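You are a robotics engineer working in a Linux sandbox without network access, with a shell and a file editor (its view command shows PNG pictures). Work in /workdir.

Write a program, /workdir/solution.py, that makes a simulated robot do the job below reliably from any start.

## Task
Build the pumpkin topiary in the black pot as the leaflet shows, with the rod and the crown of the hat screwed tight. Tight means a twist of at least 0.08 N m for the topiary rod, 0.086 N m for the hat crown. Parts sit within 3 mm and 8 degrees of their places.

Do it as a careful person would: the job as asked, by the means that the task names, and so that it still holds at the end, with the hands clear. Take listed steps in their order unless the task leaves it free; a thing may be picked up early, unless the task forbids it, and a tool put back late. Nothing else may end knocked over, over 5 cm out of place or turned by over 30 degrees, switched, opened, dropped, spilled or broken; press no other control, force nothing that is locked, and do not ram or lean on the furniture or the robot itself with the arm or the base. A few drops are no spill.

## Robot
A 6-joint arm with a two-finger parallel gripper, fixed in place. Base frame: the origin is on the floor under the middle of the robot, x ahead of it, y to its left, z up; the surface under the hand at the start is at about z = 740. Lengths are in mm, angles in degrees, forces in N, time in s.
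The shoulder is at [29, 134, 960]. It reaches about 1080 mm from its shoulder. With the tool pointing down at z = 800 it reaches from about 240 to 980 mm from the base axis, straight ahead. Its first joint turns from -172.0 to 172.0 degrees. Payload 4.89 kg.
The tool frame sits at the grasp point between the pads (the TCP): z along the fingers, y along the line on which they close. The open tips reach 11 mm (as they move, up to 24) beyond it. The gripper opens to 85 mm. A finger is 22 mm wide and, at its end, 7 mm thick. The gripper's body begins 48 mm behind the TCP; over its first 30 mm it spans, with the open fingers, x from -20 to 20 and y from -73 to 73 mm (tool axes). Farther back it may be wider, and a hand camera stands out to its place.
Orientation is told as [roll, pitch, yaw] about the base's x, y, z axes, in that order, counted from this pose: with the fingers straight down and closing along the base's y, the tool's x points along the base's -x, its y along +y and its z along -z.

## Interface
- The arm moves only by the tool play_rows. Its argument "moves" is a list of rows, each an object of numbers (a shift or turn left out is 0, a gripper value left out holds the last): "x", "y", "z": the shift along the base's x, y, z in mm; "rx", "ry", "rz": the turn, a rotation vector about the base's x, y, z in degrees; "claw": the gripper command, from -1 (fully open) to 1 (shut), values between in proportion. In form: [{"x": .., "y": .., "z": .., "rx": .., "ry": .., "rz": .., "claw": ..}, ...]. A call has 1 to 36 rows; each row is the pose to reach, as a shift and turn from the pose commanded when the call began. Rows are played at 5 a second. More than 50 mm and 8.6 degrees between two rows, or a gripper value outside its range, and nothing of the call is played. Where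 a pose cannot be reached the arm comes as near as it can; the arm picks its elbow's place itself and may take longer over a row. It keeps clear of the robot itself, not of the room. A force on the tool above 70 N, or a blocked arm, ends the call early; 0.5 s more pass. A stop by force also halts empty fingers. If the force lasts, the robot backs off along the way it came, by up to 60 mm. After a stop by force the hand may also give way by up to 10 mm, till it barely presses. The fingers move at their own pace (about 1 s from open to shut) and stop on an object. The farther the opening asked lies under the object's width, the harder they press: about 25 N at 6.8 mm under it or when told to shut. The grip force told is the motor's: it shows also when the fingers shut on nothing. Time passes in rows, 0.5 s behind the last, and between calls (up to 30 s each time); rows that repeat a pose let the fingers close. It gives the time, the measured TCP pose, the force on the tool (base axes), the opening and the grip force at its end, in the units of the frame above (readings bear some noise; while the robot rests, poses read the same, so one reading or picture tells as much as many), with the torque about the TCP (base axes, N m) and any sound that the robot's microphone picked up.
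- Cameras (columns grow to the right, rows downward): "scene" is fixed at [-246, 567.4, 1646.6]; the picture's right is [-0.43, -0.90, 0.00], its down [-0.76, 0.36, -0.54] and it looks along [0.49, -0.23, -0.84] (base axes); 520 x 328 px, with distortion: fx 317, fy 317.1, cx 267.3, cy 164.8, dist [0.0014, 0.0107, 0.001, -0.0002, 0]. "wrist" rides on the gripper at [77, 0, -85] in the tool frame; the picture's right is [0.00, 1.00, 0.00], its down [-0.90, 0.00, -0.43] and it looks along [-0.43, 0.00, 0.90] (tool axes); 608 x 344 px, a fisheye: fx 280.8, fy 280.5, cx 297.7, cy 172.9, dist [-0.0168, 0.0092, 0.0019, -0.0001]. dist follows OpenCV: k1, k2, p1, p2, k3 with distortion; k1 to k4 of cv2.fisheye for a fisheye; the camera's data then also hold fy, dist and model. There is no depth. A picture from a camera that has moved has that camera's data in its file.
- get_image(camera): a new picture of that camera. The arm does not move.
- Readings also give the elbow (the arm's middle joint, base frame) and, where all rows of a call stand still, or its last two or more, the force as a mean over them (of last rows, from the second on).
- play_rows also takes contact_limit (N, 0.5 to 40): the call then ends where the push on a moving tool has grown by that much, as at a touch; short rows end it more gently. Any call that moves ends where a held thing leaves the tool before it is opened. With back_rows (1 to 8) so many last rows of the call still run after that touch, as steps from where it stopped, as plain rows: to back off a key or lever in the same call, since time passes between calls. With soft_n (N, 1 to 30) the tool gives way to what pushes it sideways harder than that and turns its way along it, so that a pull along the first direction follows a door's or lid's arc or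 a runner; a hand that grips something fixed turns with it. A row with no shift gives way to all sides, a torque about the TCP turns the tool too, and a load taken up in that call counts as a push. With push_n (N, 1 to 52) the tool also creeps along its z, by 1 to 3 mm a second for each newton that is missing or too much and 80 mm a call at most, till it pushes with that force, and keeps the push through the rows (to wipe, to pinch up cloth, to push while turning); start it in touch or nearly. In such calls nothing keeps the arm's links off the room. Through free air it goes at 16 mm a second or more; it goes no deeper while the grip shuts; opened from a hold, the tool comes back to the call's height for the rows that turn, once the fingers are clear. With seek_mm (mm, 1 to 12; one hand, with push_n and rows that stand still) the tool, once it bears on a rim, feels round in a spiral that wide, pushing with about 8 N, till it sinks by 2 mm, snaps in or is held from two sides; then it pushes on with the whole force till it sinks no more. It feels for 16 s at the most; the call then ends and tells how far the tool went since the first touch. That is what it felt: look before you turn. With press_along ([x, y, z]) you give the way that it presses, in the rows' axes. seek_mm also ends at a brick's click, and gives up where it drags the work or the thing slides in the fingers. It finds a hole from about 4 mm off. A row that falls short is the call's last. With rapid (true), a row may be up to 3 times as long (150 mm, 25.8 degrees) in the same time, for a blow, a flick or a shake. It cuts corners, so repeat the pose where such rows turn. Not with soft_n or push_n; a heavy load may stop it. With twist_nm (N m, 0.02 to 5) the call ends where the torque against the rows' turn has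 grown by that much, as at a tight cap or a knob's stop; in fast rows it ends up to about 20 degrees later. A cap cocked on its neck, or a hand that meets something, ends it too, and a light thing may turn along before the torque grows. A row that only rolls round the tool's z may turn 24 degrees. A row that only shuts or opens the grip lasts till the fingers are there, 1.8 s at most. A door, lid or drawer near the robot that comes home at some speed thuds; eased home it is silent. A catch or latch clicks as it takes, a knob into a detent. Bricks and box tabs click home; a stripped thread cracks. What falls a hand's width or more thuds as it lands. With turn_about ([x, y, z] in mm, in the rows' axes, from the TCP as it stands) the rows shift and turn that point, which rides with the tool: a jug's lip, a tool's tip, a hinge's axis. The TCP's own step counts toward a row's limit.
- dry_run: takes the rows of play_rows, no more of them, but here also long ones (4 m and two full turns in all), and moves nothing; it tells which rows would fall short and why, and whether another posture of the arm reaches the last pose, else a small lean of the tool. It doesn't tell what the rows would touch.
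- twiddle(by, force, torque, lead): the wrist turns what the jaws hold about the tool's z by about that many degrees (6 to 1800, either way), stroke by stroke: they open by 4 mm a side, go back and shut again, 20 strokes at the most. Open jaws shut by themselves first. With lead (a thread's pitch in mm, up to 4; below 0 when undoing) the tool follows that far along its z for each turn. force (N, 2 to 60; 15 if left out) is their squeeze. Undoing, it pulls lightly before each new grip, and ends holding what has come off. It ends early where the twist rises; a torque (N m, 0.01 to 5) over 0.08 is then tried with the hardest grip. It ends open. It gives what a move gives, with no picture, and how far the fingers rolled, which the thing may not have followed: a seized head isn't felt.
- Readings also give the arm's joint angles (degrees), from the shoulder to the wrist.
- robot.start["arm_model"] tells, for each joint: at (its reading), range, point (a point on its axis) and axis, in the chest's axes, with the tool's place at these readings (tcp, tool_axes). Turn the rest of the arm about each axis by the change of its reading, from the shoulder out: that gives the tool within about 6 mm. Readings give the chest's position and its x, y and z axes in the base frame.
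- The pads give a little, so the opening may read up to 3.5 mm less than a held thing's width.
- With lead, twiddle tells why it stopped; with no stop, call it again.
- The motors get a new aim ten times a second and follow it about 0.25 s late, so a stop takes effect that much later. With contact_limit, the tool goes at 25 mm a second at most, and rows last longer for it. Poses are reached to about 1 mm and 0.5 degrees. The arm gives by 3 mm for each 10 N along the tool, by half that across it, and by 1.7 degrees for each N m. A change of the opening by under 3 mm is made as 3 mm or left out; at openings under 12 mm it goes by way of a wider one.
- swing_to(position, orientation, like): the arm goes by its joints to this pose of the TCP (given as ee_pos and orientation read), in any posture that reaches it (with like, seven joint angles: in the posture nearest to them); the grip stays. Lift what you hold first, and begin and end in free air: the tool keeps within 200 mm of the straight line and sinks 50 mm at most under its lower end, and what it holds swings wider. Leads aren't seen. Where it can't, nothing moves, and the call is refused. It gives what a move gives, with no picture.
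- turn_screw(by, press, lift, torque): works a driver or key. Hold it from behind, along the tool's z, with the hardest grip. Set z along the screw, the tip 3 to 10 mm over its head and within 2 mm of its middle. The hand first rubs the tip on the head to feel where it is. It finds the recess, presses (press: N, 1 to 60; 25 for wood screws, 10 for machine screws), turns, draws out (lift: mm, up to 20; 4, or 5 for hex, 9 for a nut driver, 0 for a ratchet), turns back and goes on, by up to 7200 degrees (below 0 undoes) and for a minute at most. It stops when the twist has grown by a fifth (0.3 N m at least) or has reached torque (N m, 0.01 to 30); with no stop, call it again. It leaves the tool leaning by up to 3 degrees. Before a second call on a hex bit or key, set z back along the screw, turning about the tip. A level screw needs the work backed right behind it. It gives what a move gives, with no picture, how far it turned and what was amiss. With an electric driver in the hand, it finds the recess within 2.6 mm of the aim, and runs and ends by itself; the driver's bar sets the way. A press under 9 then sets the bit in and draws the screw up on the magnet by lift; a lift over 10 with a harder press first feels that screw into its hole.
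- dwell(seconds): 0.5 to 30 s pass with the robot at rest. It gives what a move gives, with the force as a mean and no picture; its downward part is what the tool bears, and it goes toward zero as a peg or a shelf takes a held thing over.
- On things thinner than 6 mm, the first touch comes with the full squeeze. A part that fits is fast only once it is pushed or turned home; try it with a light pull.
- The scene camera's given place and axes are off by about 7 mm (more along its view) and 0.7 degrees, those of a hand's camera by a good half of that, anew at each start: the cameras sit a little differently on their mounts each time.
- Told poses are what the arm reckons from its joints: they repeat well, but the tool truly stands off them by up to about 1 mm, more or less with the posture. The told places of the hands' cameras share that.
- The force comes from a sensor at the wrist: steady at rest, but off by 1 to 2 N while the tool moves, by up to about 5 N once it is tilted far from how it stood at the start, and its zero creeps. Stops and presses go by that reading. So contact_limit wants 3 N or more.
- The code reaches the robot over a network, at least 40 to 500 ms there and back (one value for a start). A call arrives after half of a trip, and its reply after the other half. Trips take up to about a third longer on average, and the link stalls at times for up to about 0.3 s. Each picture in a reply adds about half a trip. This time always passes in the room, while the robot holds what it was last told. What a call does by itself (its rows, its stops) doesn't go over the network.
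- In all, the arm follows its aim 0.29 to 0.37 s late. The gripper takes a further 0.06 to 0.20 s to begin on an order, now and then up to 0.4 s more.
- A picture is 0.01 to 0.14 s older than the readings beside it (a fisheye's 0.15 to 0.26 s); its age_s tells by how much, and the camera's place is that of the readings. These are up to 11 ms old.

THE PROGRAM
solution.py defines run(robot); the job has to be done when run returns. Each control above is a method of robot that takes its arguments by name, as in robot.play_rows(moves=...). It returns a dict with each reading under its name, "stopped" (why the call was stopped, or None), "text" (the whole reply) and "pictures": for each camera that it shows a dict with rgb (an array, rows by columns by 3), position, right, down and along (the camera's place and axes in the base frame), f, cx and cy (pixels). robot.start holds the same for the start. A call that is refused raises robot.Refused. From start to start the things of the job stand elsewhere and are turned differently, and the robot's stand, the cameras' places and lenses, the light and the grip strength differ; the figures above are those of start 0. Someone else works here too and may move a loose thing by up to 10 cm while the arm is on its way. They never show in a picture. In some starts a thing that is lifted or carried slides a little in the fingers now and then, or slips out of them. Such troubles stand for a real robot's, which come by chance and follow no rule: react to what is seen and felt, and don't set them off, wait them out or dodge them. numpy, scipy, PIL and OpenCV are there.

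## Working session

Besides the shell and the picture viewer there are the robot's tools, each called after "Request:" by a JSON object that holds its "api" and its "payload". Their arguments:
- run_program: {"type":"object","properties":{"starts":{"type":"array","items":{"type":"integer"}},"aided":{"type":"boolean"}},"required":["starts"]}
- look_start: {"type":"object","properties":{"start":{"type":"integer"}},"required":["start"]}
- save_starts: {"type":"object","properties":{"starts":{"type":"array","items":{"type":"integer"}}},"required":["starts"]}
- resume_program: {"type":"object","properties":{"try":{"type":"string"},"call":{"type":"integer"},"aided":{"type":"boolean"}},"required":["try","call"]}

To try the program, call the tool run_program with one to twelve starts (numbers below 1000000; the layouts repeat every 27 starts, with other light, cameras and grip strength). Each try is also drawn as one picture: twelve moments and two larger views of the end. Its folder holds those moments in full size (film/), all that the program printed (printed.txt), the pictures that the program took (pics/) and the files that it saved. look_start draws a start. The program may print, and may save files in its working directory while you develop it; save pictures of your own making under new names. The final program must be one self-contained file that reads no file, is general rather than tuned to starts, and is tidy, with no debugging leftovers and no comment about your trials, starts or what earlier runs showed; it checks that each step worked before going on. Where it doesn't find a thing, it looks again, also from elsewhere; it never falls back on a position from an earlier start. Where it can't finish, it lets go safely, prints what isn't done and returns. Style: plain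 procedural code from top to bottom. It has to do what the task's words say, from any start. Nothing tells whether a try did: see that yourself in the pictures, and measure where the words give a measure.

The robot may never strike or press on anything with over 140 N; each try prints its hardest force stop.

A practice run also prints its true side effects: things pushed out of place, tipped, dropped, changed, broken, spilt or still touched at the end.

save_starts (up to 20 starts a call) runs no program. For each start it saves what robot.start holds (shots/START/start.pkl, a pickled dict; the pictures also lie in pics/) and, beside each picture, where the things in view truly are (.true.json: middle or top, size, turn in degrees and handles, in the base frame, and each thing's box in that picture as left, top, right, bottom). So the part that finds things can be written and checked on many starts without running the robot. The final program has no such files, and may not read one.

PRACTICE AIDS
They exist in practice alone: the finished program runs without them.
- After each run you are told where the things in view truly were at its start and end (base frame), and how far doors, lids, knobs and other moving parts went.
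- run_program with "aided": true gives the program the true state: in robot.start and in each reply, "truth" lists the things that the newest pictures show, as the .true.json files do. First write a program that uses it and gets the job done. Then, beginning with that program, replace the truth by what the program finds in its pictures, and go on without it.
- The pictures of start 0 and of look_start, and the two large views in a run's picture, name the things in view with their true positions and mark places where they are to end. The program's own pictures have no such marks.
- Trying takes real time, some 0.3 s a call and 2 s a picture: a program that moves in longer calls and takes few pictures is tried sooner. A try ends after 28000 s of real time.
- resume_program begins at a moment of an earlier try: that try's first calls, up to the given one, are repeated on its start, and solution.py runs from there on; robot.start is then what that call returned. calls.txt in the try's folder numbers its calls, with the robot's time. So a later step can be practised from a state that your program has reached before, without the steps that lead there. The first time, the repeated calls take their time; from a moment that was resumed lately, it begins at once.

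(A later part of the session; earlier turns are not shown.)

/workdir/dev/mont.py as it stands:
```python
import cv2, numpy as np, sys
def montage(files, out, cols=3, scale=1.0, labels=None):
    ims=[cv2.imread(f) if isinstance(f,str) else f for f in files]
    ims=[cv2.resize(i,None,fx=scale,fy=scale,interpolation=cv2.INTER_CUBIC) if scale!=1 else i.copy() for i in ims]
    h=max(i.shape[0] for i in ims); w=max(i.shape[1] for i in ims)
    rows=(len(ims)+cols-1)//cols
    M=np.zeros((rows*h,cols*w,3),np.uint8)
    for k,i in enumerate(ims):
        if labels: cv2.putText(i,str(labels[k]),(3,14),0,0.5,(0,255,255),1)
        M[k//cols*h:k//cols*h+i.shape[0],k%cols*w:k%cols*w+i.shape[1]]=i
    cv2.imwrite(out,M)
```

```bash
cd /workdir; cat > dev/lib0.py <<'E'
import math, pickle
import numpy as np
import cv2
from scipy.spatial.transform import Rotation as Rot

R0 = np.diag([-1.0, 1.0, -1.0])
S = {}
def rot(v): return Rot.from_rotvec(np.radians(v)).as_matrix()
def rotvec(R): return np.degrees(Rot.from_matrix(R).as_rotvec())
def unit(v):
    v=np.asarray(v,float); return v/np.linalg.norm(v)
def pose_of(r):
    return np.array(r['ee_pos'],float), Rot.from_euler('xyz', r['orientation'], degrees=True).as_matrix() @ R0
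def begin(robot):
    S['robot']=robot; S['last']=robot.start
    S['p'],S['R']=pose_of(robot.start); S['claw']=-1.0
def down(yaw): return rot([0,0,yaw])@R0
def move(p=None,R=None,claw=None,step=45,astep=8,hold=0,**kw):
    p0,Ra=S['p'],S['R']
    p=p0 if p is None else np.asarray(p,float); R=Ra if R is None else R
    if claw is not None: S['claw']=claw
    d=p-p0; w=rotvec(R@Ra.T)
    n=max(1,math.ceil(np.linalg.norm(d)/step),math.ceil(np.linalg.norm(w)/astep))
    fr=[(i+1)/n for i in range(n)]+[1.0]*hold
    done=0
    while fr:
        part,fr=fr[:36],fr[36:]
        rows=[dict(zip(('x','y','z','rx','ry','rz'),map(float,np.r_[d*(f-done),w*(f-done)])),claw=S['claw']) for f in part]
        r=S['robot'].play_rows(moves=rows,**kw); S['last']=r
        done=part[-1]
        if r['stopped']:
            S['p'],S['R']=pose_of(r); print('STOP',r['stopped']); return r
    S['p'],S['R']=p,R
    return r
CAMP=np.array([77.,0,-85]); 
def cam_pose(c,along,right):
    along=unit(along); right=unit(right-along*np.dot(right,along)); dn=np.cross(along,right)
    a=unit([-0.43,0,0.9]); r=np.array([0,1.,0]); d=np.cross(a,r)
    R=np.c_[right,dn,along]@np.c_[r,d,a].T
    return np.asarray(c)-R@CAMP,R
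def shot(name,cam='wrist'):
    r=S['robot'].get_image(camera=cam)
    pickle.dump(r,open(name+'.pkl','wb'))
    return r
E
cat dev/lib0.py > solution.py; cat >> solution.py <<'E'
def run(robot):
    begin(robot)
    T={}
    print(robot.start['truth'])
    yaw=math.radians(-46); ex=np.array([math.cos(yaw),math.sin(yaw),0]); ey=np.array([-ex[1],ex[0],0])
    c=np.array([560,582,873.])-ey*20
    n=-ey*0.87+np.array([0,0,0.49]); up=ey*0.49+np.array([0,0,0.87])
    r=move(S['p']+[0,0,30]); print(r['text']); print(r.keys())
    p,R=cam_pose(c+n*330+up*0,-n,ex); r=move(p,R,hold=2); print(r['text']); r=shot('all'); print(r['text'],r.keys())
    for k,(a,b) in enumerate([(-130,60),(0,60),(130,60),(130,-20),(0,-20),(-130,-20)]):
        p,R=cam_pose(c+n*175+up*(b-10)+ex*a,-n-up*0.15,ex); r=move(p,R,hold=2); print(r['ee_pos'],p); shot('l%d'%k)
E
```

```text
(no output)
```

Request:
{"api": "run_program", "payload": {"starts": [8], "aided": true}}

```text
start 8: the program ran to its end; ended at 21 s after 15 calls; force stops 0; side effects: topiary pot is still touched; picture: runs/004_start8/film.png
truly, at the start (base frame, mm): topiary pot middle [363.0, 326.0, 780.0], turned 93.0 degrees; leaf collar middle [288.0, 754.0, 745.0], turned 110.0 degrees; large bored pumpkin middle [-31.0, 451.0, 763.0], turned 82.0 degrees; spacer bead middle [57.0, 590.0, 761.0], turned -34.0 degrees; medium bored pumpkin middle [81.0, 409.0, 766.0], turned 99.0 degrees; spacer bead middle [173.0, 491.0, 761.0], turned -93.0 degrees; small bored pumpkin middle [501.0, 221.0, 783.0], turned -47.0 degrees; hat brim middle [241.0, 612.0, 757.0], turned -56.0 degrees; candy corn pick middle [648.0, 60.0, 751.0], turned -131.0 degrees; candy corn pick middle [511.0, 93.0, 776.0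], turned -47.0 degrees; topiary rod middle [625.0, 206.0, 841.0], turned -47.0 degrees; hat crown middle [439.0, 163.0, 795.0], turned -47.0 degrees; topiary fittings board middle [532.0, 187.0, 753.0], turned -47.0 degrees; topiary leaflet middle [560.0, 582.0, 873.0], turned -46.0 degrees
truly, at the end (base frame, mm): topiary pot middle [419.0, 340.0, 780.0], turned 105.0 degrees; leaf collar middle [288.0, 754.0, 745.0], turned 110.0 degrees; large bored pumpkin middle [-31.0, 451.0, 763.0], turned 82.0 degrees; spacer bead middle [57.0, 590.0, 761.0], turned -34.0 degrees; medium bored pumpkin middle [81.0, 409.0, 766.0], turned 99.0 degrees; spacer bead middle [173.0, 491.0, 761.0], turned -93.0 degrees; hat brim middle [241.0, 612.0, 757.0], turned -56.0 degrees; candy corn pick middle [648.0, 60.0, 751.0], turned -131.0 degrees; topiary rod middle [625.0, 206.0, 841.0], turned -47.0 degrees; topiary leaflet middle [560.0, 582.0, 873.0], turned -46.0 degrees; topiary parts board middle [166.0, 571.0, 746.0], turned -44.0 degrees; topiary fittings board middle [532.0, 187.0, 753.0], turned -47.0 degrees
y fittings board', 'centre': [532.0, 187.0, 753.0], 'size': [199.0, 259.0, 26.0], 'yaw': -47.0, 'tilt': 0, 'foot_top_z': [740.0, 766.0]}, {'name': 'topiary leaflet', 'centre': [560.0, 582.0, 873.0], 'size': [420.0, 193.0, 265.0], 'yaw': -46.0, 'tilt': 0, 'foot_top_z': [740.0, 1005.0]}]
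time_s: 1.1
ee_pos: [456.3, 280.4, 1118.5]
orientation: [0.0, -0.1, 0.1]
contact_force: [-0.1, 0.1, -0.1]
wrist_torque: [-0.05, -0.04, -0.01]
grip_width: 85.3
grip_force: 0.1
joint angles: [19.3, -3.4, 0.0, 96.9, 93.6, 90.1, 19.3]
elbow: [34.0, -1.9, 1383.9]
joints allow a turn about the tool's z of: [150.0, -190.0]
chest position: [0.0, 0.1, 959.7]
chest axes: [[1.0, 0.0, 0.0], [0.0, 1.0, 0.0], [0.0, 0.0, 1.0]]
dict_keys(['stopped', 'text', 'time_s', 'ee_pos', 'orientation', 'contact_force', 'wrist_torque', 'grip_width', 'grip_force', 'joint angles', 'elbow', "joints allow a turn about the tool's z of", 'chest position', 'chest axes', 'truth', 'pictures'])
time_s: 5.8
ee_pos: [397.9, 419.7, 956.8]
orientation: [28.6, 84.1, -104.4]
contact_force: [-5.5, -0.5, 2.6]
wrist_torque: [-0.24, 0.2, -0.55]
grip_width: 85.3
grip_force: 0.0
joint angles: [28.0, 43.3, 0.0, 141.7, 269.5, 71.2, 175.4]
elbow: [313.9, 143.1, 1270.0]
out of reach, approached as far as the arm can: row 19 (row 19: joint 6 at its end (1 is at the shoulder); short by 6.0 mm and 4.0 degrees)
joints allow a turn about the tool's z of: [0.0, -350.0]
chest position: [0.0, 0.1, 959.7]
chest axes: [[1.0, 0.0001, 0.0], [-0.0001, 1.0, 0.0001], [0.0, -0.0001, 1.0]]
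taken dict_keys(['stopped', 'text', 'taken', 'truth', 'pictures'])
STOP stopped in row 5: the arm was blocked (forearm on something outside); the commanded pose is now the measured one
[403.4, 516.5, 943.1] [411.25619707 619.08104602 908.81422467]
STOP stopped in row 3: the arm was blocked (forearm on something outside); the commanded pose is now the measured one
[439.9, 518.6, 931.5] [501.56178523 525.56687198 908.81422467]
STOP stopped in row 4: the arm was blocked; the commanded pose is now the measured one
[515.8, 474.7, 919.9] [591.86737339 432.05269793 908.81422467]
STOP stopped in row 3: the arm was blocked; the commanded pose is now the measured one
[522.2, 467.3, 908.8] [563.66925321 404.82208981 839.21422467]
STOP stopped in row 4: the arm was blocked (forearm on something outside); the commanded pose is now the measured one
[498.8, 481.6, 892.3] [473.36366506 498.33626385 839.21422467]
[456.0, 521.3, 872.8] [383.0580769  591.8504379  839.21422467]
```

```bash
cd /workdir; ls -R runs/004_start8; cat runs/004_start8/calls.txt | cut -c1-200
```

```text
runs/004_start8:
all.pkl
calls.txt
film
film.png
l0.pkl
l1.pkl
l2.pkl
l3.pkl
l4.pkl
l5.pkl
pics
printed.txt
solution.py

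runs/004_start8/film:
00_0s.png
01_0s.png
02_6s.png
03_6s.png
04_6s.png
05_11s.png
06_11s.png
07_18s.png
08_18s.png
09_18s.png
10_21s.png
11_21s.png

runs/004_start8/pics:
000_scene.json
000_scene.png
000_wrist.json
000_wrist.png
004_wrist.json
004_wrist.png
006_wrist.json
006_wrist.png
009_wrist.json
009_wrist.png
011_wrist.json
011_wrist.png
013_wrist.json
013_wrist.png
016_wrist.json
016_wrist.png
018_wrist.json
018_wrist.png
1 1.1 s play_rows
2 5.8 s play_rows
3 6.2 s get_image
4 9.0 s play_rows
5 9.4 s get_image
6 11.1 s play_rows
7 11.5 s get_image
8 13.3 s play_rows
9 13.7 s get_image
10 15.1 s play_rows
11 15.6 s get_image
12 18.1 s play_rows
13 18.6 s get_image
14 20.2 s play_rows
15 20.6 s get_image
```

View /workdir/runs/004_start8/film.png

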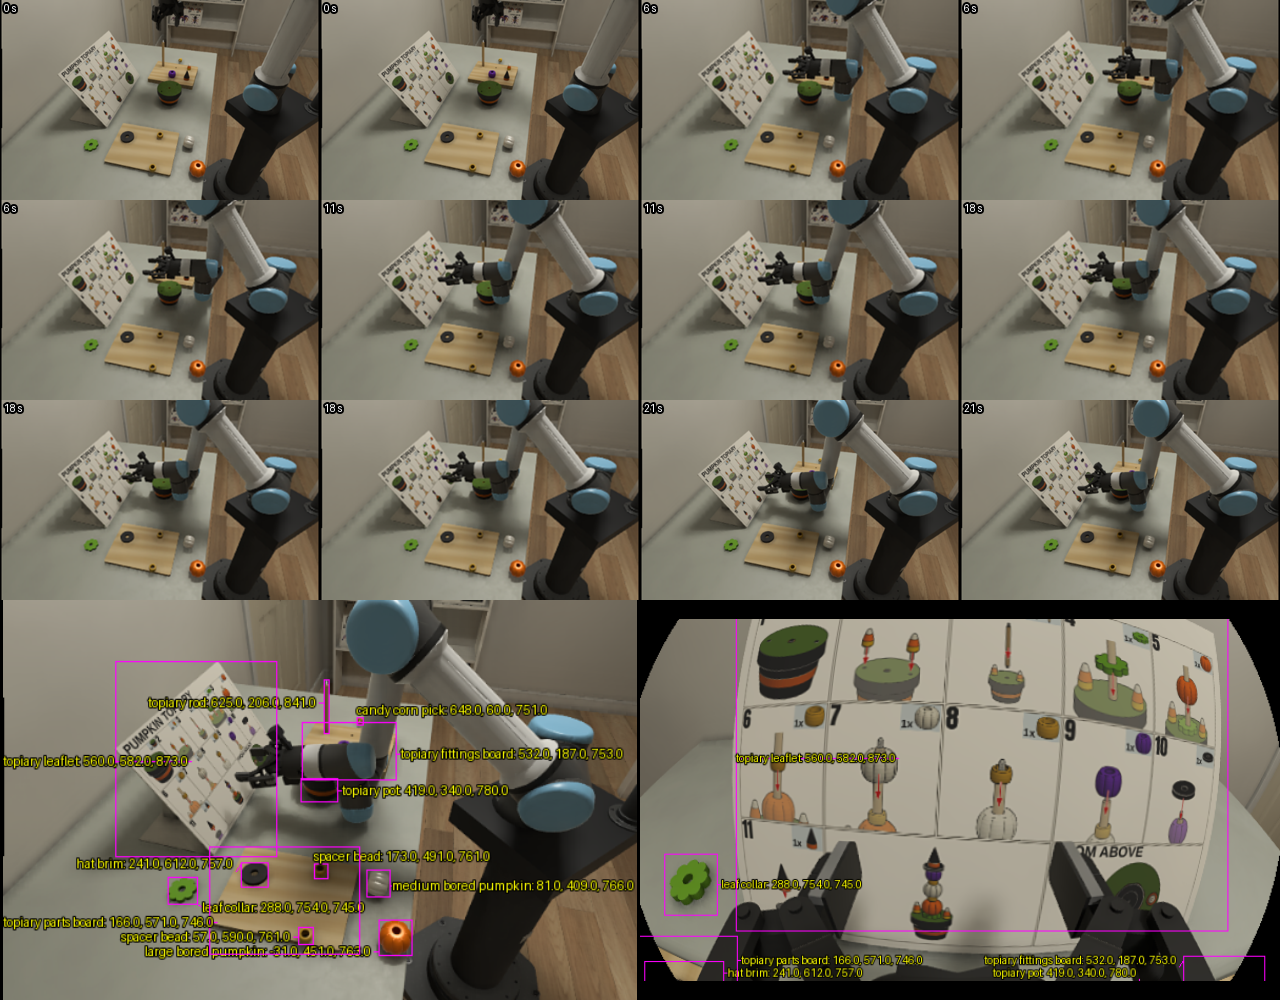

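```bash
cd /workdir; python3 -c "
import sys; sys.path.insert(0,'dev')
from mont import *
montage([f'runs/004_start8/pics/{i}_wrist.png' for i in ('006','009','011','016')],'dev/m1.png',2,1.6)
"
```

```text
(no output)
```

View /workdir/dev/m1.png

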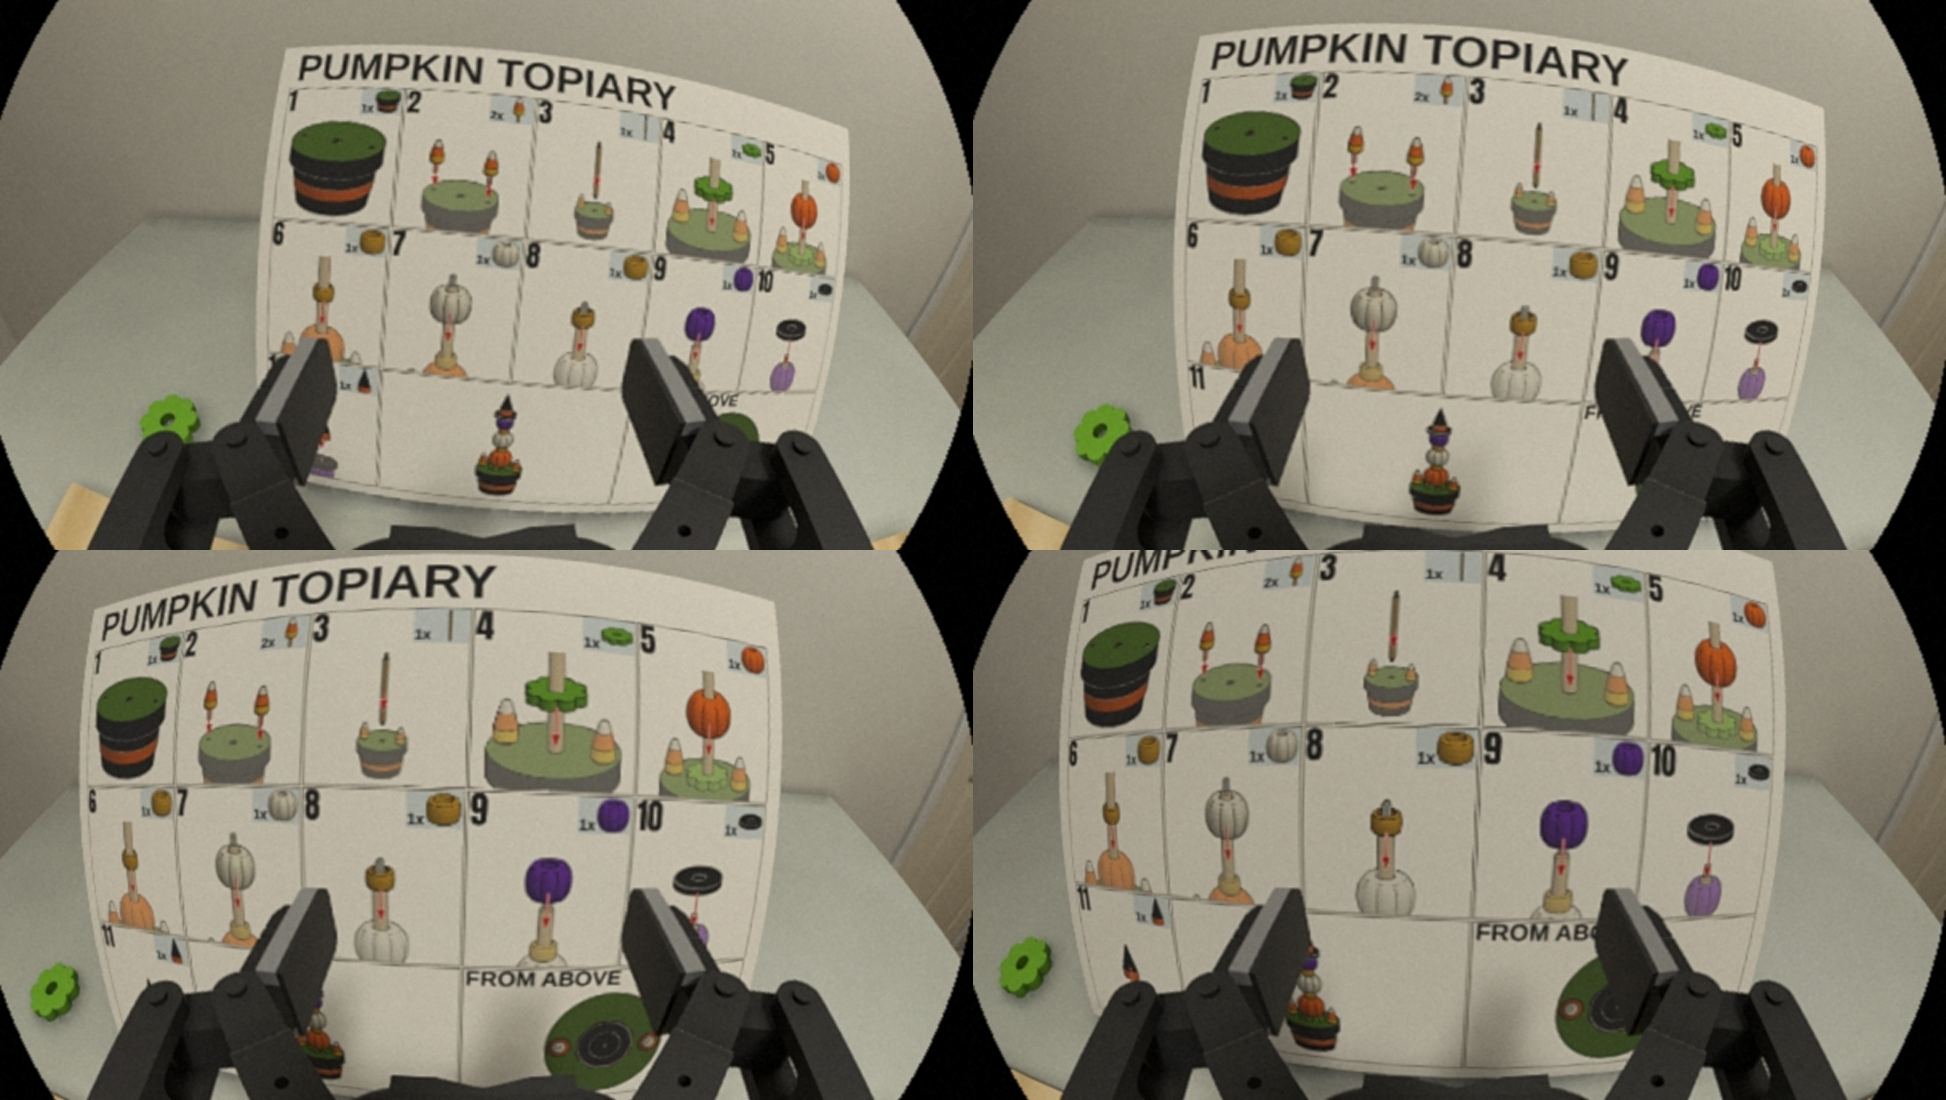

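```bash
cd /workdir; cat dev/lib0.py > solution.py; cat >> solution.py <<'E'
def tilted(yaw,t): return rot([0,0,yaw])@rot([0,t,0])@R0
def look(c,R,d):
    a=R@unit([-0.43,0,0.9]); p=np.array(c,float)-a*d-R@CAMP
    return p
def run(robot):
    begin(robot)
    P=dict(pot=(363,326,820),collar=(288,754,745),brim=(241,612,757),bead1=(173,491,761),bead2=(57,590,761),large=(-31,451,763),med=(81,409,766),small=(501,221,783),crown=(439,163,795),pick1=(511,93,776),pick2=(648,60,751),rod=(625,206,930))
    for n,c in P.items():
        az=math.degrees(math.atan2(c[1],c[0]-60))
        for k,(yaw,t,d) in enumerate([(az,25.5,165),(az,0,160),(az,-28,165)]):
            if n=='collar' and k==0: yaw=az+30
            R=tilted(yaw,t); p=look(c,R,d)
            if k==0:
                move([S['p'][0],S['p'][1],1060]); move([p[0],p[1],1060],R)
            r=move(p,R,hold=2); print(n,k,r['ee_pos'],np.round(p,1),r['joint angles']); shot('%s_%d'%(n,k))
E
```

```text
(no output)
```

Request:
{"api": "run_program", "payload": {"starts": [8], "aided": true}}

```text
start 8: the program ran to its end; ended at 138 s after 96 calls; force stops 2, the hardest at 104 N; side effects: none; picture: runs/005_start8/film.png
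truly, at the start (base frame, mm): topiary pot middle [363.0, 326.0, 780.0], turned 93.0 degrees; leaf collar middle [288.0, 754.0, 745.0], turned 110.0 degrees; large bored pumpkin middle [-31.0, 451.0, 763.0], turned 82.0 degrees; spacer bead middle [57.0, 590.0, 761.0], turned -34.0 degrees; medium bored pumpkin middle [81.0, 409.0, 766.0], turned 99.0 degrees; spacer bead middle [173.0, 491.0, 761.0], turned -93.0 degrees; small bored pumpkin middle [501.0, 221.0, 783.0], turned -47.0 degrees; hat brim middle [241.0, 612.0, 757.0], turned -56.0 degrees; candy corn pick middle [648.0, 60.0, 751.0], turned -131.0 degrees; candy corn pick middle [511.0, 93.0, 776.0], turned -47.0 degrees; topiary rod middle [625.0, 206.0, 841.0], turned -47.0 degrees; hat crown middle [439.0, 163.0, 795.0], turned -47.0 degrees; topiary fittings board middle [532.0, 187.0, 753.0], turned -47.0 degrees; topiary leaflet middle [560.0, 582.0, 873.0], turned -46.0 degrees
truly, at the end (base frame, mm): topiary pot middle [363.0, 326.0, 780.0], turned 93.0 degrees; leaf collar middle [288.0, 754.0, 745.0], turned 110.0 degrees; large bored pumpkin middle [-19.0, 516.0, 763.0], turned 82.0 degrees; spacer bead middle [57.0, 590.0, 761.0], turned -34.0 degrees; medium bored pumpkin middle [81.0, 409.0, 766.0], turned 99.0 degrees; spacer bead middle [173.0, 491.0, 761.0], turned -93.0 degrees; small bored pumpkin middle [501.0, 221.0, 783.0], turned -47.0 degrees; hat brim middle [241.0, 612.0, 757.0], turned -56.0 degrees; candy corn pick middle [648.0, 60.0, 751.0], turned -131.0 degrees; candy corn pick middle [511.0, 93.0, 776.0], turned -47.0 degrees; topiary rod middle [625.0, 206.0, 841.0], turned -47.0 degrees; topiary parts board middle [166.0, 571.0, 746.0], turned -44.0 degrees
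 tool passed its limit at 70 N (the readings are from after the stop); the commanded pose is now the measured one
bead2 0 [64.8, 572.5, 762.1] [ 56.8 622.8 816.1] [78.3, 38.7, 0.0, 94.5, 113.0, 95.3, -4.7]
bead2 1 [56.8, 598.2, 820.4] [ 57.  598.  820.4] [77.1, 28.1, 0.0, 106.0, 134.2, 89.5, -13.2]
bead2 2 [56.8, 565.5, 820.2] [ 57.1 565.2 820.2] [72.8, 25.0, 0.0, 130.5, 182.3, 81.4, -15.5]
large 0 [-37.4, 483.2, 817.9] [-37.5 483.1 818.1] [88.3, 27.4, 0.0, 103.8, 106.4, 95.2, -12.0]
large 1 [-32.7, 458.9, 822.4] [-32.6 458.9 822.4] [84.6, 14.2, 0.0, 127.4, 141.6, 89.6, -16.8]
large 2 [-25.6, 427.1, 822.1] [-26.1 426.7 822.2] [76.4, 14.3, 0.0, 151.3, 191.3, 78.1, -22.4]
STOP stopped in row 8: the force on the tool passed its limit at 104 N (the readings are from after the stop); the commanded pose is now the measured one
med 0 [89.1, 443.0, 761.1] [ 82.7 441.8 821.1] [73.7, 28.6, 0.0, 114.4, 119.0, 99.0, -10.0]
med 1 [81.5, 416.2, 826.6] [ 81.4 417.  825.4] [67.9, 7.8, 0.0, 135.0, 142.6, 89.4, -19.6]
med 2 [79.8, 384.5, 826.6] [ 79.7 384.2 825.2] [57.2, 7.1, 0.0, 158.9, 189.8, 76.3, -27.7]
small 0 [80.2, 384.5, 827.4] [530.3 235.7 838.1] [57.1, 6.8, 0.0, 158.8, 189.3, 76.1, -27.8]
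small 1 [80.1, 384.4, 827.1] [508.2 224.6 842.4] [57.0, 6.9, 0.0, 158.8, 189.4, 76.0, -27.8]
small 2 [80.1, 384.4, 827.1] [478.8 209.9 842.2] [57.0, 6.9, 0.0, 158.8, 189.4, 76.0, -27.8]
crown 0 [79.9, 384.3, 827.6] [469.1 176.  850.1] [57.1, 6.6, 0.0, 158.8, 189.1, 76.1, -27.8]
crown 1 [79.9, 384.2, 827.6] [446.4 166.2 854.4] [57.0, 6.6, 0.0, 158.9, 189.2, 76.0, -27.8]
crown 2 [79.9, 384.2, 827.5] [416.2 153.2 854.2] [57.0, 6.6, 0.0, 158.9, 189.2, 76.0, -27.8]
pick1 0 [79.9, 384.3, 827.6] [543.1  99.6 831.1] [57.0, 6.6, 0.0, 158.9, 189.2, 76.0, -27.8]
pick1 1 [79.9, 384.2, 827.6] [518.9  94.6 835.4] [57.0, 6.6, 0.0, 158.9, 189.2, 76.0, -27.8]
pick1 2 [79.9, 384.2, 827.6] [486.7  88.  835.2] [57.0, 6.6, 0.0, 158.9, 189.2, 76.0, -27.8]
pick2 0 [81.8, 382.9, 827.3] [680.6  63.3 806.1] [56.0, 6.3, 0.0, 159.0, 188.2, 75.2, -28.6]
pick2 1 [81.8, 382.9, 827.3] [656.   60.8 810.4] [56.0, 6.2, 0.0, 158.9, 188.1, 75.2, -28.6]
pick2 2 [81.8, 382.9, 827.3] [623.3  57.5 810.2] [56.0, 6.2, 0.0, 158.9, 188.1, 75.2, -28.6]
rod 0 [114.0, 543.1, 828.8] [655.8 217.2 985.1] [49.4, 30.0, 0.0, 111.7, 108.1, 42.7, -53.6]
rod 1 [90.9, 534.6, 833.3] [632.5 208.7 989.4] [55.5, 20.5, 0.0, 125.4, 143.0, 53.8, -40.0]
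rod 2 [60.1, 523.6, 832.4] [601.7 197.5 989.2] [67.6, 18.3, 0.0, 136.1, 176.8, 74.4, -30.9]
```

```bash
cd /workdir; head -22 runs/005_start8/printed.txt | cut -c1-250; python3 -c "
import sys,glob; sys.path.insert(0,'dev')
from mont import *
import pickle
ims=[];lab=[]
for n in 'pot collar brim bead1 bead2 large med'.split():
  for k in range(3):
    r=pickle.load(open(f'runs/005_start8/{n}_{k}.pkl','rb'))
    ims.append(r['pictures']['wrist']['rgb'][:,:,::-1]); lab.append(n+str(k))
print(r['text'],r['taken'], r['truth'][:2])
montage(ims,'dev/m1.png',3,1,lab)
"
```

```text
pot 0 [384.7, 350.2, 875.0] [385.3 350.  875.1] [33.9, 21.0, 0.0, 103.4, 99.4, 95.7, -11.9]
pot 1 [368.4, 331.4, 879.7] [368.5 331.9 879.4] [29.7, 5.4, 0.0, 126.4, 131.8, 89.8, -17.2]
pot 2 [346.0, 308.3, 879.2] [346.1 307.8 879.2] [21.2, -2.4, 0.0, 151.2, 174.6, 78.1, -23.2]
collar 0 [286.7, 736.2, 799.5] [280.5 785.9 800.1] [66.7, 59.1, 0.0, 49.4, 92.1, 102.3, -28.7]
collar 1 [296.3, 711.4, 804.0] [290.3 761.7 804.4] [61.1, 44.3, 0.0, 81.3, 130.8, 89.5, -6.1]
collar 2 [286.8, 680.1, 803.3] [280.8 730.3 804.2] [58.1, 40.3, 0.0, 107.4, 180.0, 82.4, -6.6]
brim 0 [256.8, 593.2, 811.4] [250.3 643.5 812.1] [61.2, 40.0, 0.0, 83.0, 103.2, 94.9, -5.6]
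brim 1 [249.9, 569.9, 815.5] [243.3 619.7 816.4] [58.3, 27.8, 0.0, 109.6, 142.5, 89.2, -9.1]
brim 2 [240.8, 538.3, 815.5] [234.  588.2 816.2] [53.1, 27.9, 0.0, 132.7, 192.2, 79.4, -11.2]
bead1 0 [187.1, 472.4, 815.1] [180.4 523.  816.1] [61.9, 24.9, 0.0, 108.7, 114.0, 95.6, -8.3]
bead1 1 [181.3, 449.2, 819.6] [174.8 498.8 820.4] [57.4, 13.4, 0.0, 131.8, 150.5, 88.6, -13.6]
bead1 2 [173.9, 417.5, 819.3] [167.4 466.8 820.2] [47.9, 19.0, 0.0, 154.5, 203.3, 75.2, -19.0]
STOP stopped in row 7: the force on the tool passed its limit at 70 N (the readings are from after the stop); the commanded pose is now the measured one
bead2 0 [64.8, 572.5, 762.1] [ 56.8 622.8 816.1] [78.3, 38.7, 0.0, 94.5, 113.0, 95.3, -4.7]
bead2 1 [56.8, 598.2, 820.4] [ 57.  598.  820.4] [77.1, 28.1, 0.0, 106.0, 134.2, 89.5, -13.2]
bead2 2 [56.8, 565.5, 820.2] [ 57.1 565.2 820.2] [72.8, 25.0, 0.0, 130.5, 182.3, 81.4, -15.5]
large 0 [-37.4, 483.2, 817.9] [-37.5 483.1 818.1] [88.3, 27.4, 0.0, 103.8, 106.4, 95.2, -12.0]
large 1 [-32.7, 458.9, 822.4] [-32.6 458.9 822.4] [84.6, 14.2, 0.0, 127.4, 141.6, 89.6, -16.8]
large 2 [-25.6, 427.1, 822.1] [-26.1 426.7 822.2] [76.4, 14.3, 0.0, 151.3, 191.3, 78.1, -22.4]
STOP stopped in row 8: the force on the tool passed its limit at 104 N (the readings are from after the stop); the commanded pose is now the measured one
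med 0 [89.1, 443.0, 761.1] [ 82.7 441.8 821.1] [73.7, 28.6, 0.0, 114.4, 119.0, 99.0, -10.0]
med 1 [81.5, 416.2, 826.6] [ 81.4 417.  825.4] [67.9, 7.8, 0.0, 135.0, 142.6, 89.4, -19.6]
taken  [{'name': 'topiary pot', 'centre': [363.0, 326.0, 780.0], 'size': [121.0, 122.0, 80.0], 'yaw': 93.0, 'tilt': 0, 'foot_top_z': [740.0, 820.0]}, {'name': 'leaf collar', 'centre': [288.0, 754.0, 745.0], 'size': [56.0, 56.0, 10.0], 'yaw': 110.0, 'tilt': 0, 'foot_top_z': [740.0, 750.0]}]
```

View /workdir/dev/m1.png

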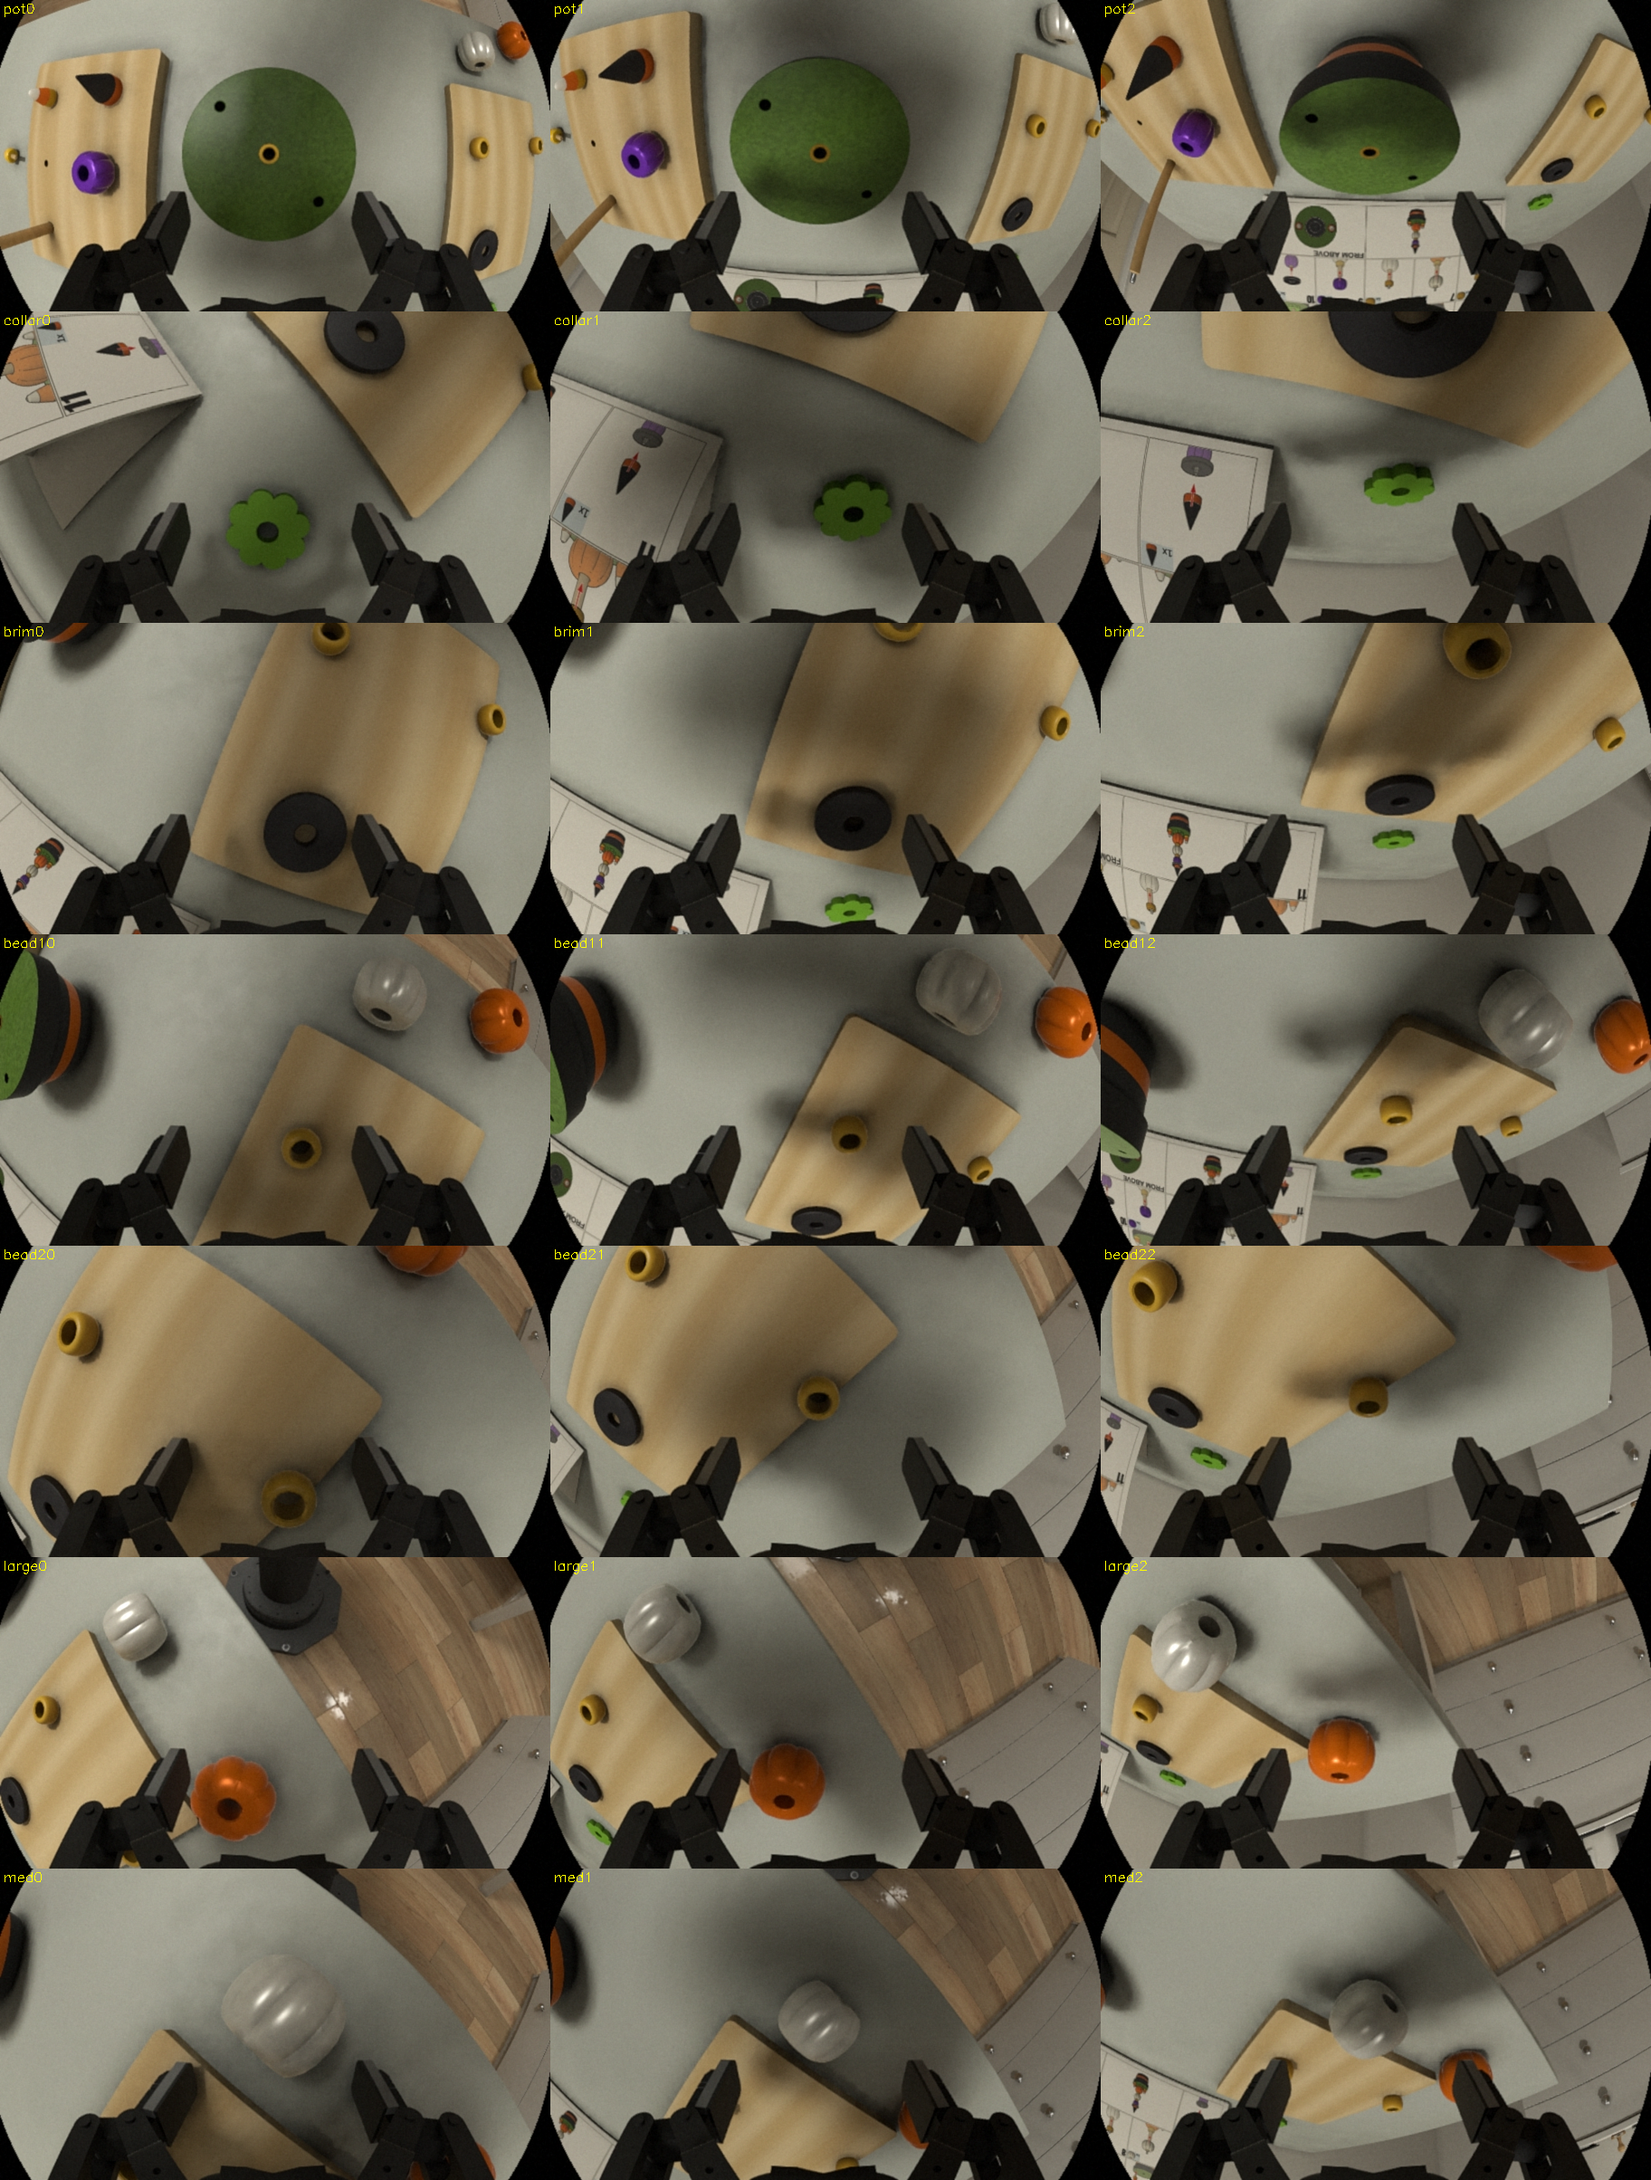

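```bash
cd /workdir; cat > dev/lib0.py <<'E'
import math, pickle
import numpy as np
import cv2
from scipy.spatial.transform import Rotation as Rot

R0 = np.diag([-1.0, 1.0, -1.0])
UP = np.array([0.0, 0.0, 1.0])
S = {}
def rot(v): return Rot.from_rotvec(np.radians(v)).as_matrix()
def rotvec(R): return np.degrees(Rot.from_matrix(R).as_rotvec())
def unit(v):
    v=np.asarray(v,float); return v/np.linalg.norm(v)
def wrap(a): return (a+180.0)%360.0-180.0
def pose_of(r):
    return np.array(r['ee_pos'],float), Rot.from_euler('xyz', r['orientation'], degrees=True).as_matrix() @ R0
def note(r):
    S['last']=r; S['p'],S['R']=pose_of(r); S['q']=np.array(r['joint angles'])[[0,1,3,4,5,6]]; return r
def begin(robot):
    S['robot']=robot; note(robot.start); S['claw']=-1.0
def hand(yaw,t=0): return rot([0,0,yaw])@rot([0,t,0])@R0
BASE=np.array([60.0,0,960.0]); L1,L2,SIDE,L3,L4=425.0,392.2,133.8,99.9,242.0
def ik(p,R):
    z=R[:,2]; W=p-L4*z-BASE
    r=math.hypot(W[0],W[1])
    if r<SIDE+20: return None
    q1=math.atan2(W[1],W[0])-math.asin(SIDE/r)
    e=np.array([math.cos(q1),math.sin(q1),0]); n=np.array([-e[1],e[0],0])
    a=np.cross(z,n); s=np.linalg.norm(a)
    if s<0.05: return None
    a/=s
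    q5=math.degrees(math.atan2(s,z@n))
    V=W-L3*a; u,v=V@e,V[2]; d=math.hypot(u,v)
    c=(d*d-L1*L1-L2*L2)/(2*L1*L2)
    if abs(c)>1: return None
    q3=math.acos(c); q2=math.atan2(u,v)-math.atan2(L2*math.sin(q3),L1+L2*c)
    q4=math.degrees(q2+q3-math.atan2(a@e,a[2]))+90
    q6=math.degrees(math.atan2(R[:,1]@a,-R[:,0]@a))
    return np.array([math.degrees(q1),math.degrees(q2),math.degrees(q3),(q4+80)%360-80,q5,q6])
def fk(q):
    q1,q2,q3,q4,q5,q6=np.radians(q)
    e=np.array([math.cos(q1),math.sin(q1),0]); n=np.array([-e[1],e[0],0])
    dr=lambda t: e*math.sin(t)+UP*math.cos(t)
    a=dr(q2+q3-q4+math.pi/2)
    W=BASE+L1*dr(q2)+L2*dr(q2+q3)+SIDE*n+L3*a
    z=n*math.cos(q5)+np.cross(n,a)*math.sin(q5)
    b=np.cross(z,-a)
    x=-a*math.cos(q6)-b*math.sin(q6)
    return W+L4*z,np.c_[x,np.cross(z,x),z]
def play(poses,claw=None,**kw):
    if claw is not None: S['claw']=claw
    while poses:
        part,poses=poses[:21],poses[21:]
        p0,Ra=S['p'],S['R']
        rows=[dict(zip(('x','y','z','rx','ry','rz'),map(float,np.r_[p-p0,rotvec(R@Ra.T)])),claw=S['claw']) for p,R in part]
        r=note(S['robot'].play_rows(moves=rows,**kw))
        if r['stopped'] or 'out of reach' in r['text'] or np.linalg.norm(S['p']-part[-1][0])>8:
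            print('!!',r['stopped'],[l for l in r['text'].split('\n') if 'row' in l]); return r
    return r
def move(p=None,R=None,claw=None,step=40,astep=7,hold=0,**kw):
    p0,Ra=S['p'],S['R']
    p=p0 if p is None else np.asarray(p,float); R=Ra if R is None else R
    d=p-p0; w=rotvec(R@Ra.T)
    n=max(1,math.ceil(np.linalg.norm(d)/step),math.ceil(np.linalg.norm(w)/astep))
    fr=[(i+1)/n for i in range(n)]+[1.0]*hold
    return play([(p0+d*f,rot(w*f)@Ra) for f in fr],claw,**kw)
def jmove(p,R,hold=0,claw=None):
    p=np.asarray(p,float)
    qa,qb=ik(S['p'],S['R']),ik(p,R)
    fine=[fk(qa+(qb-qa)*f) for f in np.linspace(0,1,200)]
    fine=[(np.r_[a[:2],S['p'][2]+(p[2]-S['p'][2])*f],b) for (a,b),f in zip(fine,np.linspace(0,1,200))]
    out=[]; last=fine[0]
    for a in fine:
        if np.linalg.norm(a[0]-last[0])>38 or np.linalg.norm(rotvec(a[1]@last[1].T))>6.0: out.append(a); last=a
    return play(out+[fine[-1]]*(1+hold),claw)
def grip(w,rows=3):
    return play([(S['p'],S['R'])]*rows,claw=float(np.clip(1-2*w/85,-1,1)))
CAMP=np.array([77.,0,-85]); 
def look(c,R,d):
    return np.array(c,float)-R@unit([-0.43,0,0.9])*d-R@CAMP
def shot(name,cam='wrist'):
    r=S['robot'].get_image(camera=cam); r['reading']={k:v for k,v in S['last'].items() if k not in('pictures','truth')}
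    pickle.dump(r,open(name+'.pkl','wb'))
    return r
def azim(c): return math.degrees(math.atan2(c[1],c[0]-60))
def show(tag,r): print(tag,r['time_s'],r['ee_pos'],r['orientation'],'F',r['contact_force'],'T',r['wrist_torque'],'w',r['grip_width'],r['grip_force'],r['stopped'],[l for l in r['text'].split('\n') if l.split(':')[0] not in r])
E
python3 - <<'E'
import sys,glob,pickle; sys.path.insert(0,'/workdir/dev')
from lib0 import *
for i in (0,4,10):
    s=pickle.load(open(f'/workdir/shots/{i}/start.pkl','rb')); p,R=pose_of(s); q=ik(p,R); print(np.round(q,1),s['joint angles']); a,b=fk(q); print(np.abs(a-p).max(),np.abs(b-R).max())
p,R=pose_of(dict(ee_pos=[397.9, 419.7, 956.8],orientation=[28.6, 84.1, -104.4]));print(ik(p,R))
print(ik(np.array([346.1,307.8,879.2]),hand(azim((363,326)),-28)), [21.2, -2.4, 0.0, 151.2, 174.6, 78.1, -23.2])
q=ik(np.array([346.1,307.8,879.2]),hand(azim((363,326)),-28)); print(fk(q),hand(azim((363,326)),-28))
E
```

```text
[ 13.  -11.7 104.6  92.9  90.1  13. ] [13.0, -11.8, 0.0, 104.6, 93.0, 90.1, 13.0]
4.547473508864641e-13 0.43948025911193145
[63.6  4.9 87.7 92.6 90.  63.6] [63.5, 4.9, 0.0, 87.7, 92.7, 90.0, 63.6]
2.842170943040401e-14 1.6034028630599928
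[83.   7.7 84.3 92.  90.1 83. ] [82.9, 7.6, 0.0, 84.4, 92.1, 90.0, 82.9]
1.1368683772161603e-13 1.9700984668046808
[ 28.03906592  43.15888164 141.64011872 269.32984656  71.24687566
 175.40491403]
[ 21.21930487  -2.48775429 151.10921201 174.18815746  78.17749415
 -23.18338061] [21.2, -2.4, 0.0, 151.2, 174.6, 78.1, -23.2]
(array([346.1, 307.8, 879.2]), array([[-0.94493101, -0.07037135,  0.31961424],
       [ 0.04646758,  0.93786485,  0.34387539],
       [-0.32395394,  0.33979022, -0.88294759]])) [[-0.60110697 -0.73247331  0.31961424]
 [-0.64673555  0.68079575  0.34387539]
 [-0.46947156  0.         -0.88294759]]
```

```bash
cd /workdir; sed -i 's/x=-a\*math.cos(q6)-b\*math.sin(q6)/x=-a*math.cos(q6)+b*math.sin(q6)/' dev/lib0.py; python3 - <<'E'
import sys,glob,pickle; sys.path.insert(0,'/workdir/dev')
from lib0 import *
R=hand(70,-28);q=ik(np.array([346.1,307.8,879.2]),R); print(np.abs(fk(q)[1]-R).max())
E
cat dev/lib0.py > solution.py; cat >> solution.py <<'E'
def over(c,R,z=1030):
    move([S['p'][0],S['p'][1],max(z,S['p'][2])]); jmove([c[0],c[1],z],R); return move(c,R,hold=2)
def run(robot):
    begin(robot)
    P=dict(small=(501,221,783),crown=(439,163,795),pick1=(511,93,776),pick2=(648,60,751),rod=(625,206,930))
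    for n,c in P.items():
        az=azim(c)
        for k,(yaw,t,d) in enumerate([(az,25.5,165 if n=='rod' else 150),(az-60,-28,150)]):
            R=hand(yaw,t); p=look(c,R,d)
            if n=='crown': p[2]+=15
            r=over(p,R); shot('%s_%d'%(n,k))
    # rod
    c=np.array([625,206,910.]); R=hand(azim(c),0)
    grip(40); over(c,R); shot('rod_pre'); show('grip',grip(0,6)); shot('rod_held')
    show('lift',move(c+[0,0,40],step=8)); shot('rod_lift'); show('d',robot.dwell(seconds=1))
    move(c+[0,0,150]); shot('rod_up'); shot('rod_up_s','scene')
    t=np.array([363,326,820+166+10.]); R=hand(azim(t),0)
    jmove([t[0],t[1],1060],R); move(t,hold=2); shot('rod_above')
    show('touch',move(t-[0,0,30],step=2,contact_limit=4)); shot('rod_touch')
    for i in range(3):
        r=note(robot.twiddle(by=1800,force=25,torque=0.12,lead=1.25)); show('tw',r); shot('rod_tw%d'%i)
        print([t for t in shot('s','scene')['truth'] if t['name'] in('topiary rod','topiary pot')])
    move(S['p']+[0,0,60],claw=-1)
E
```

```text
3.3306690738754696e-16
```

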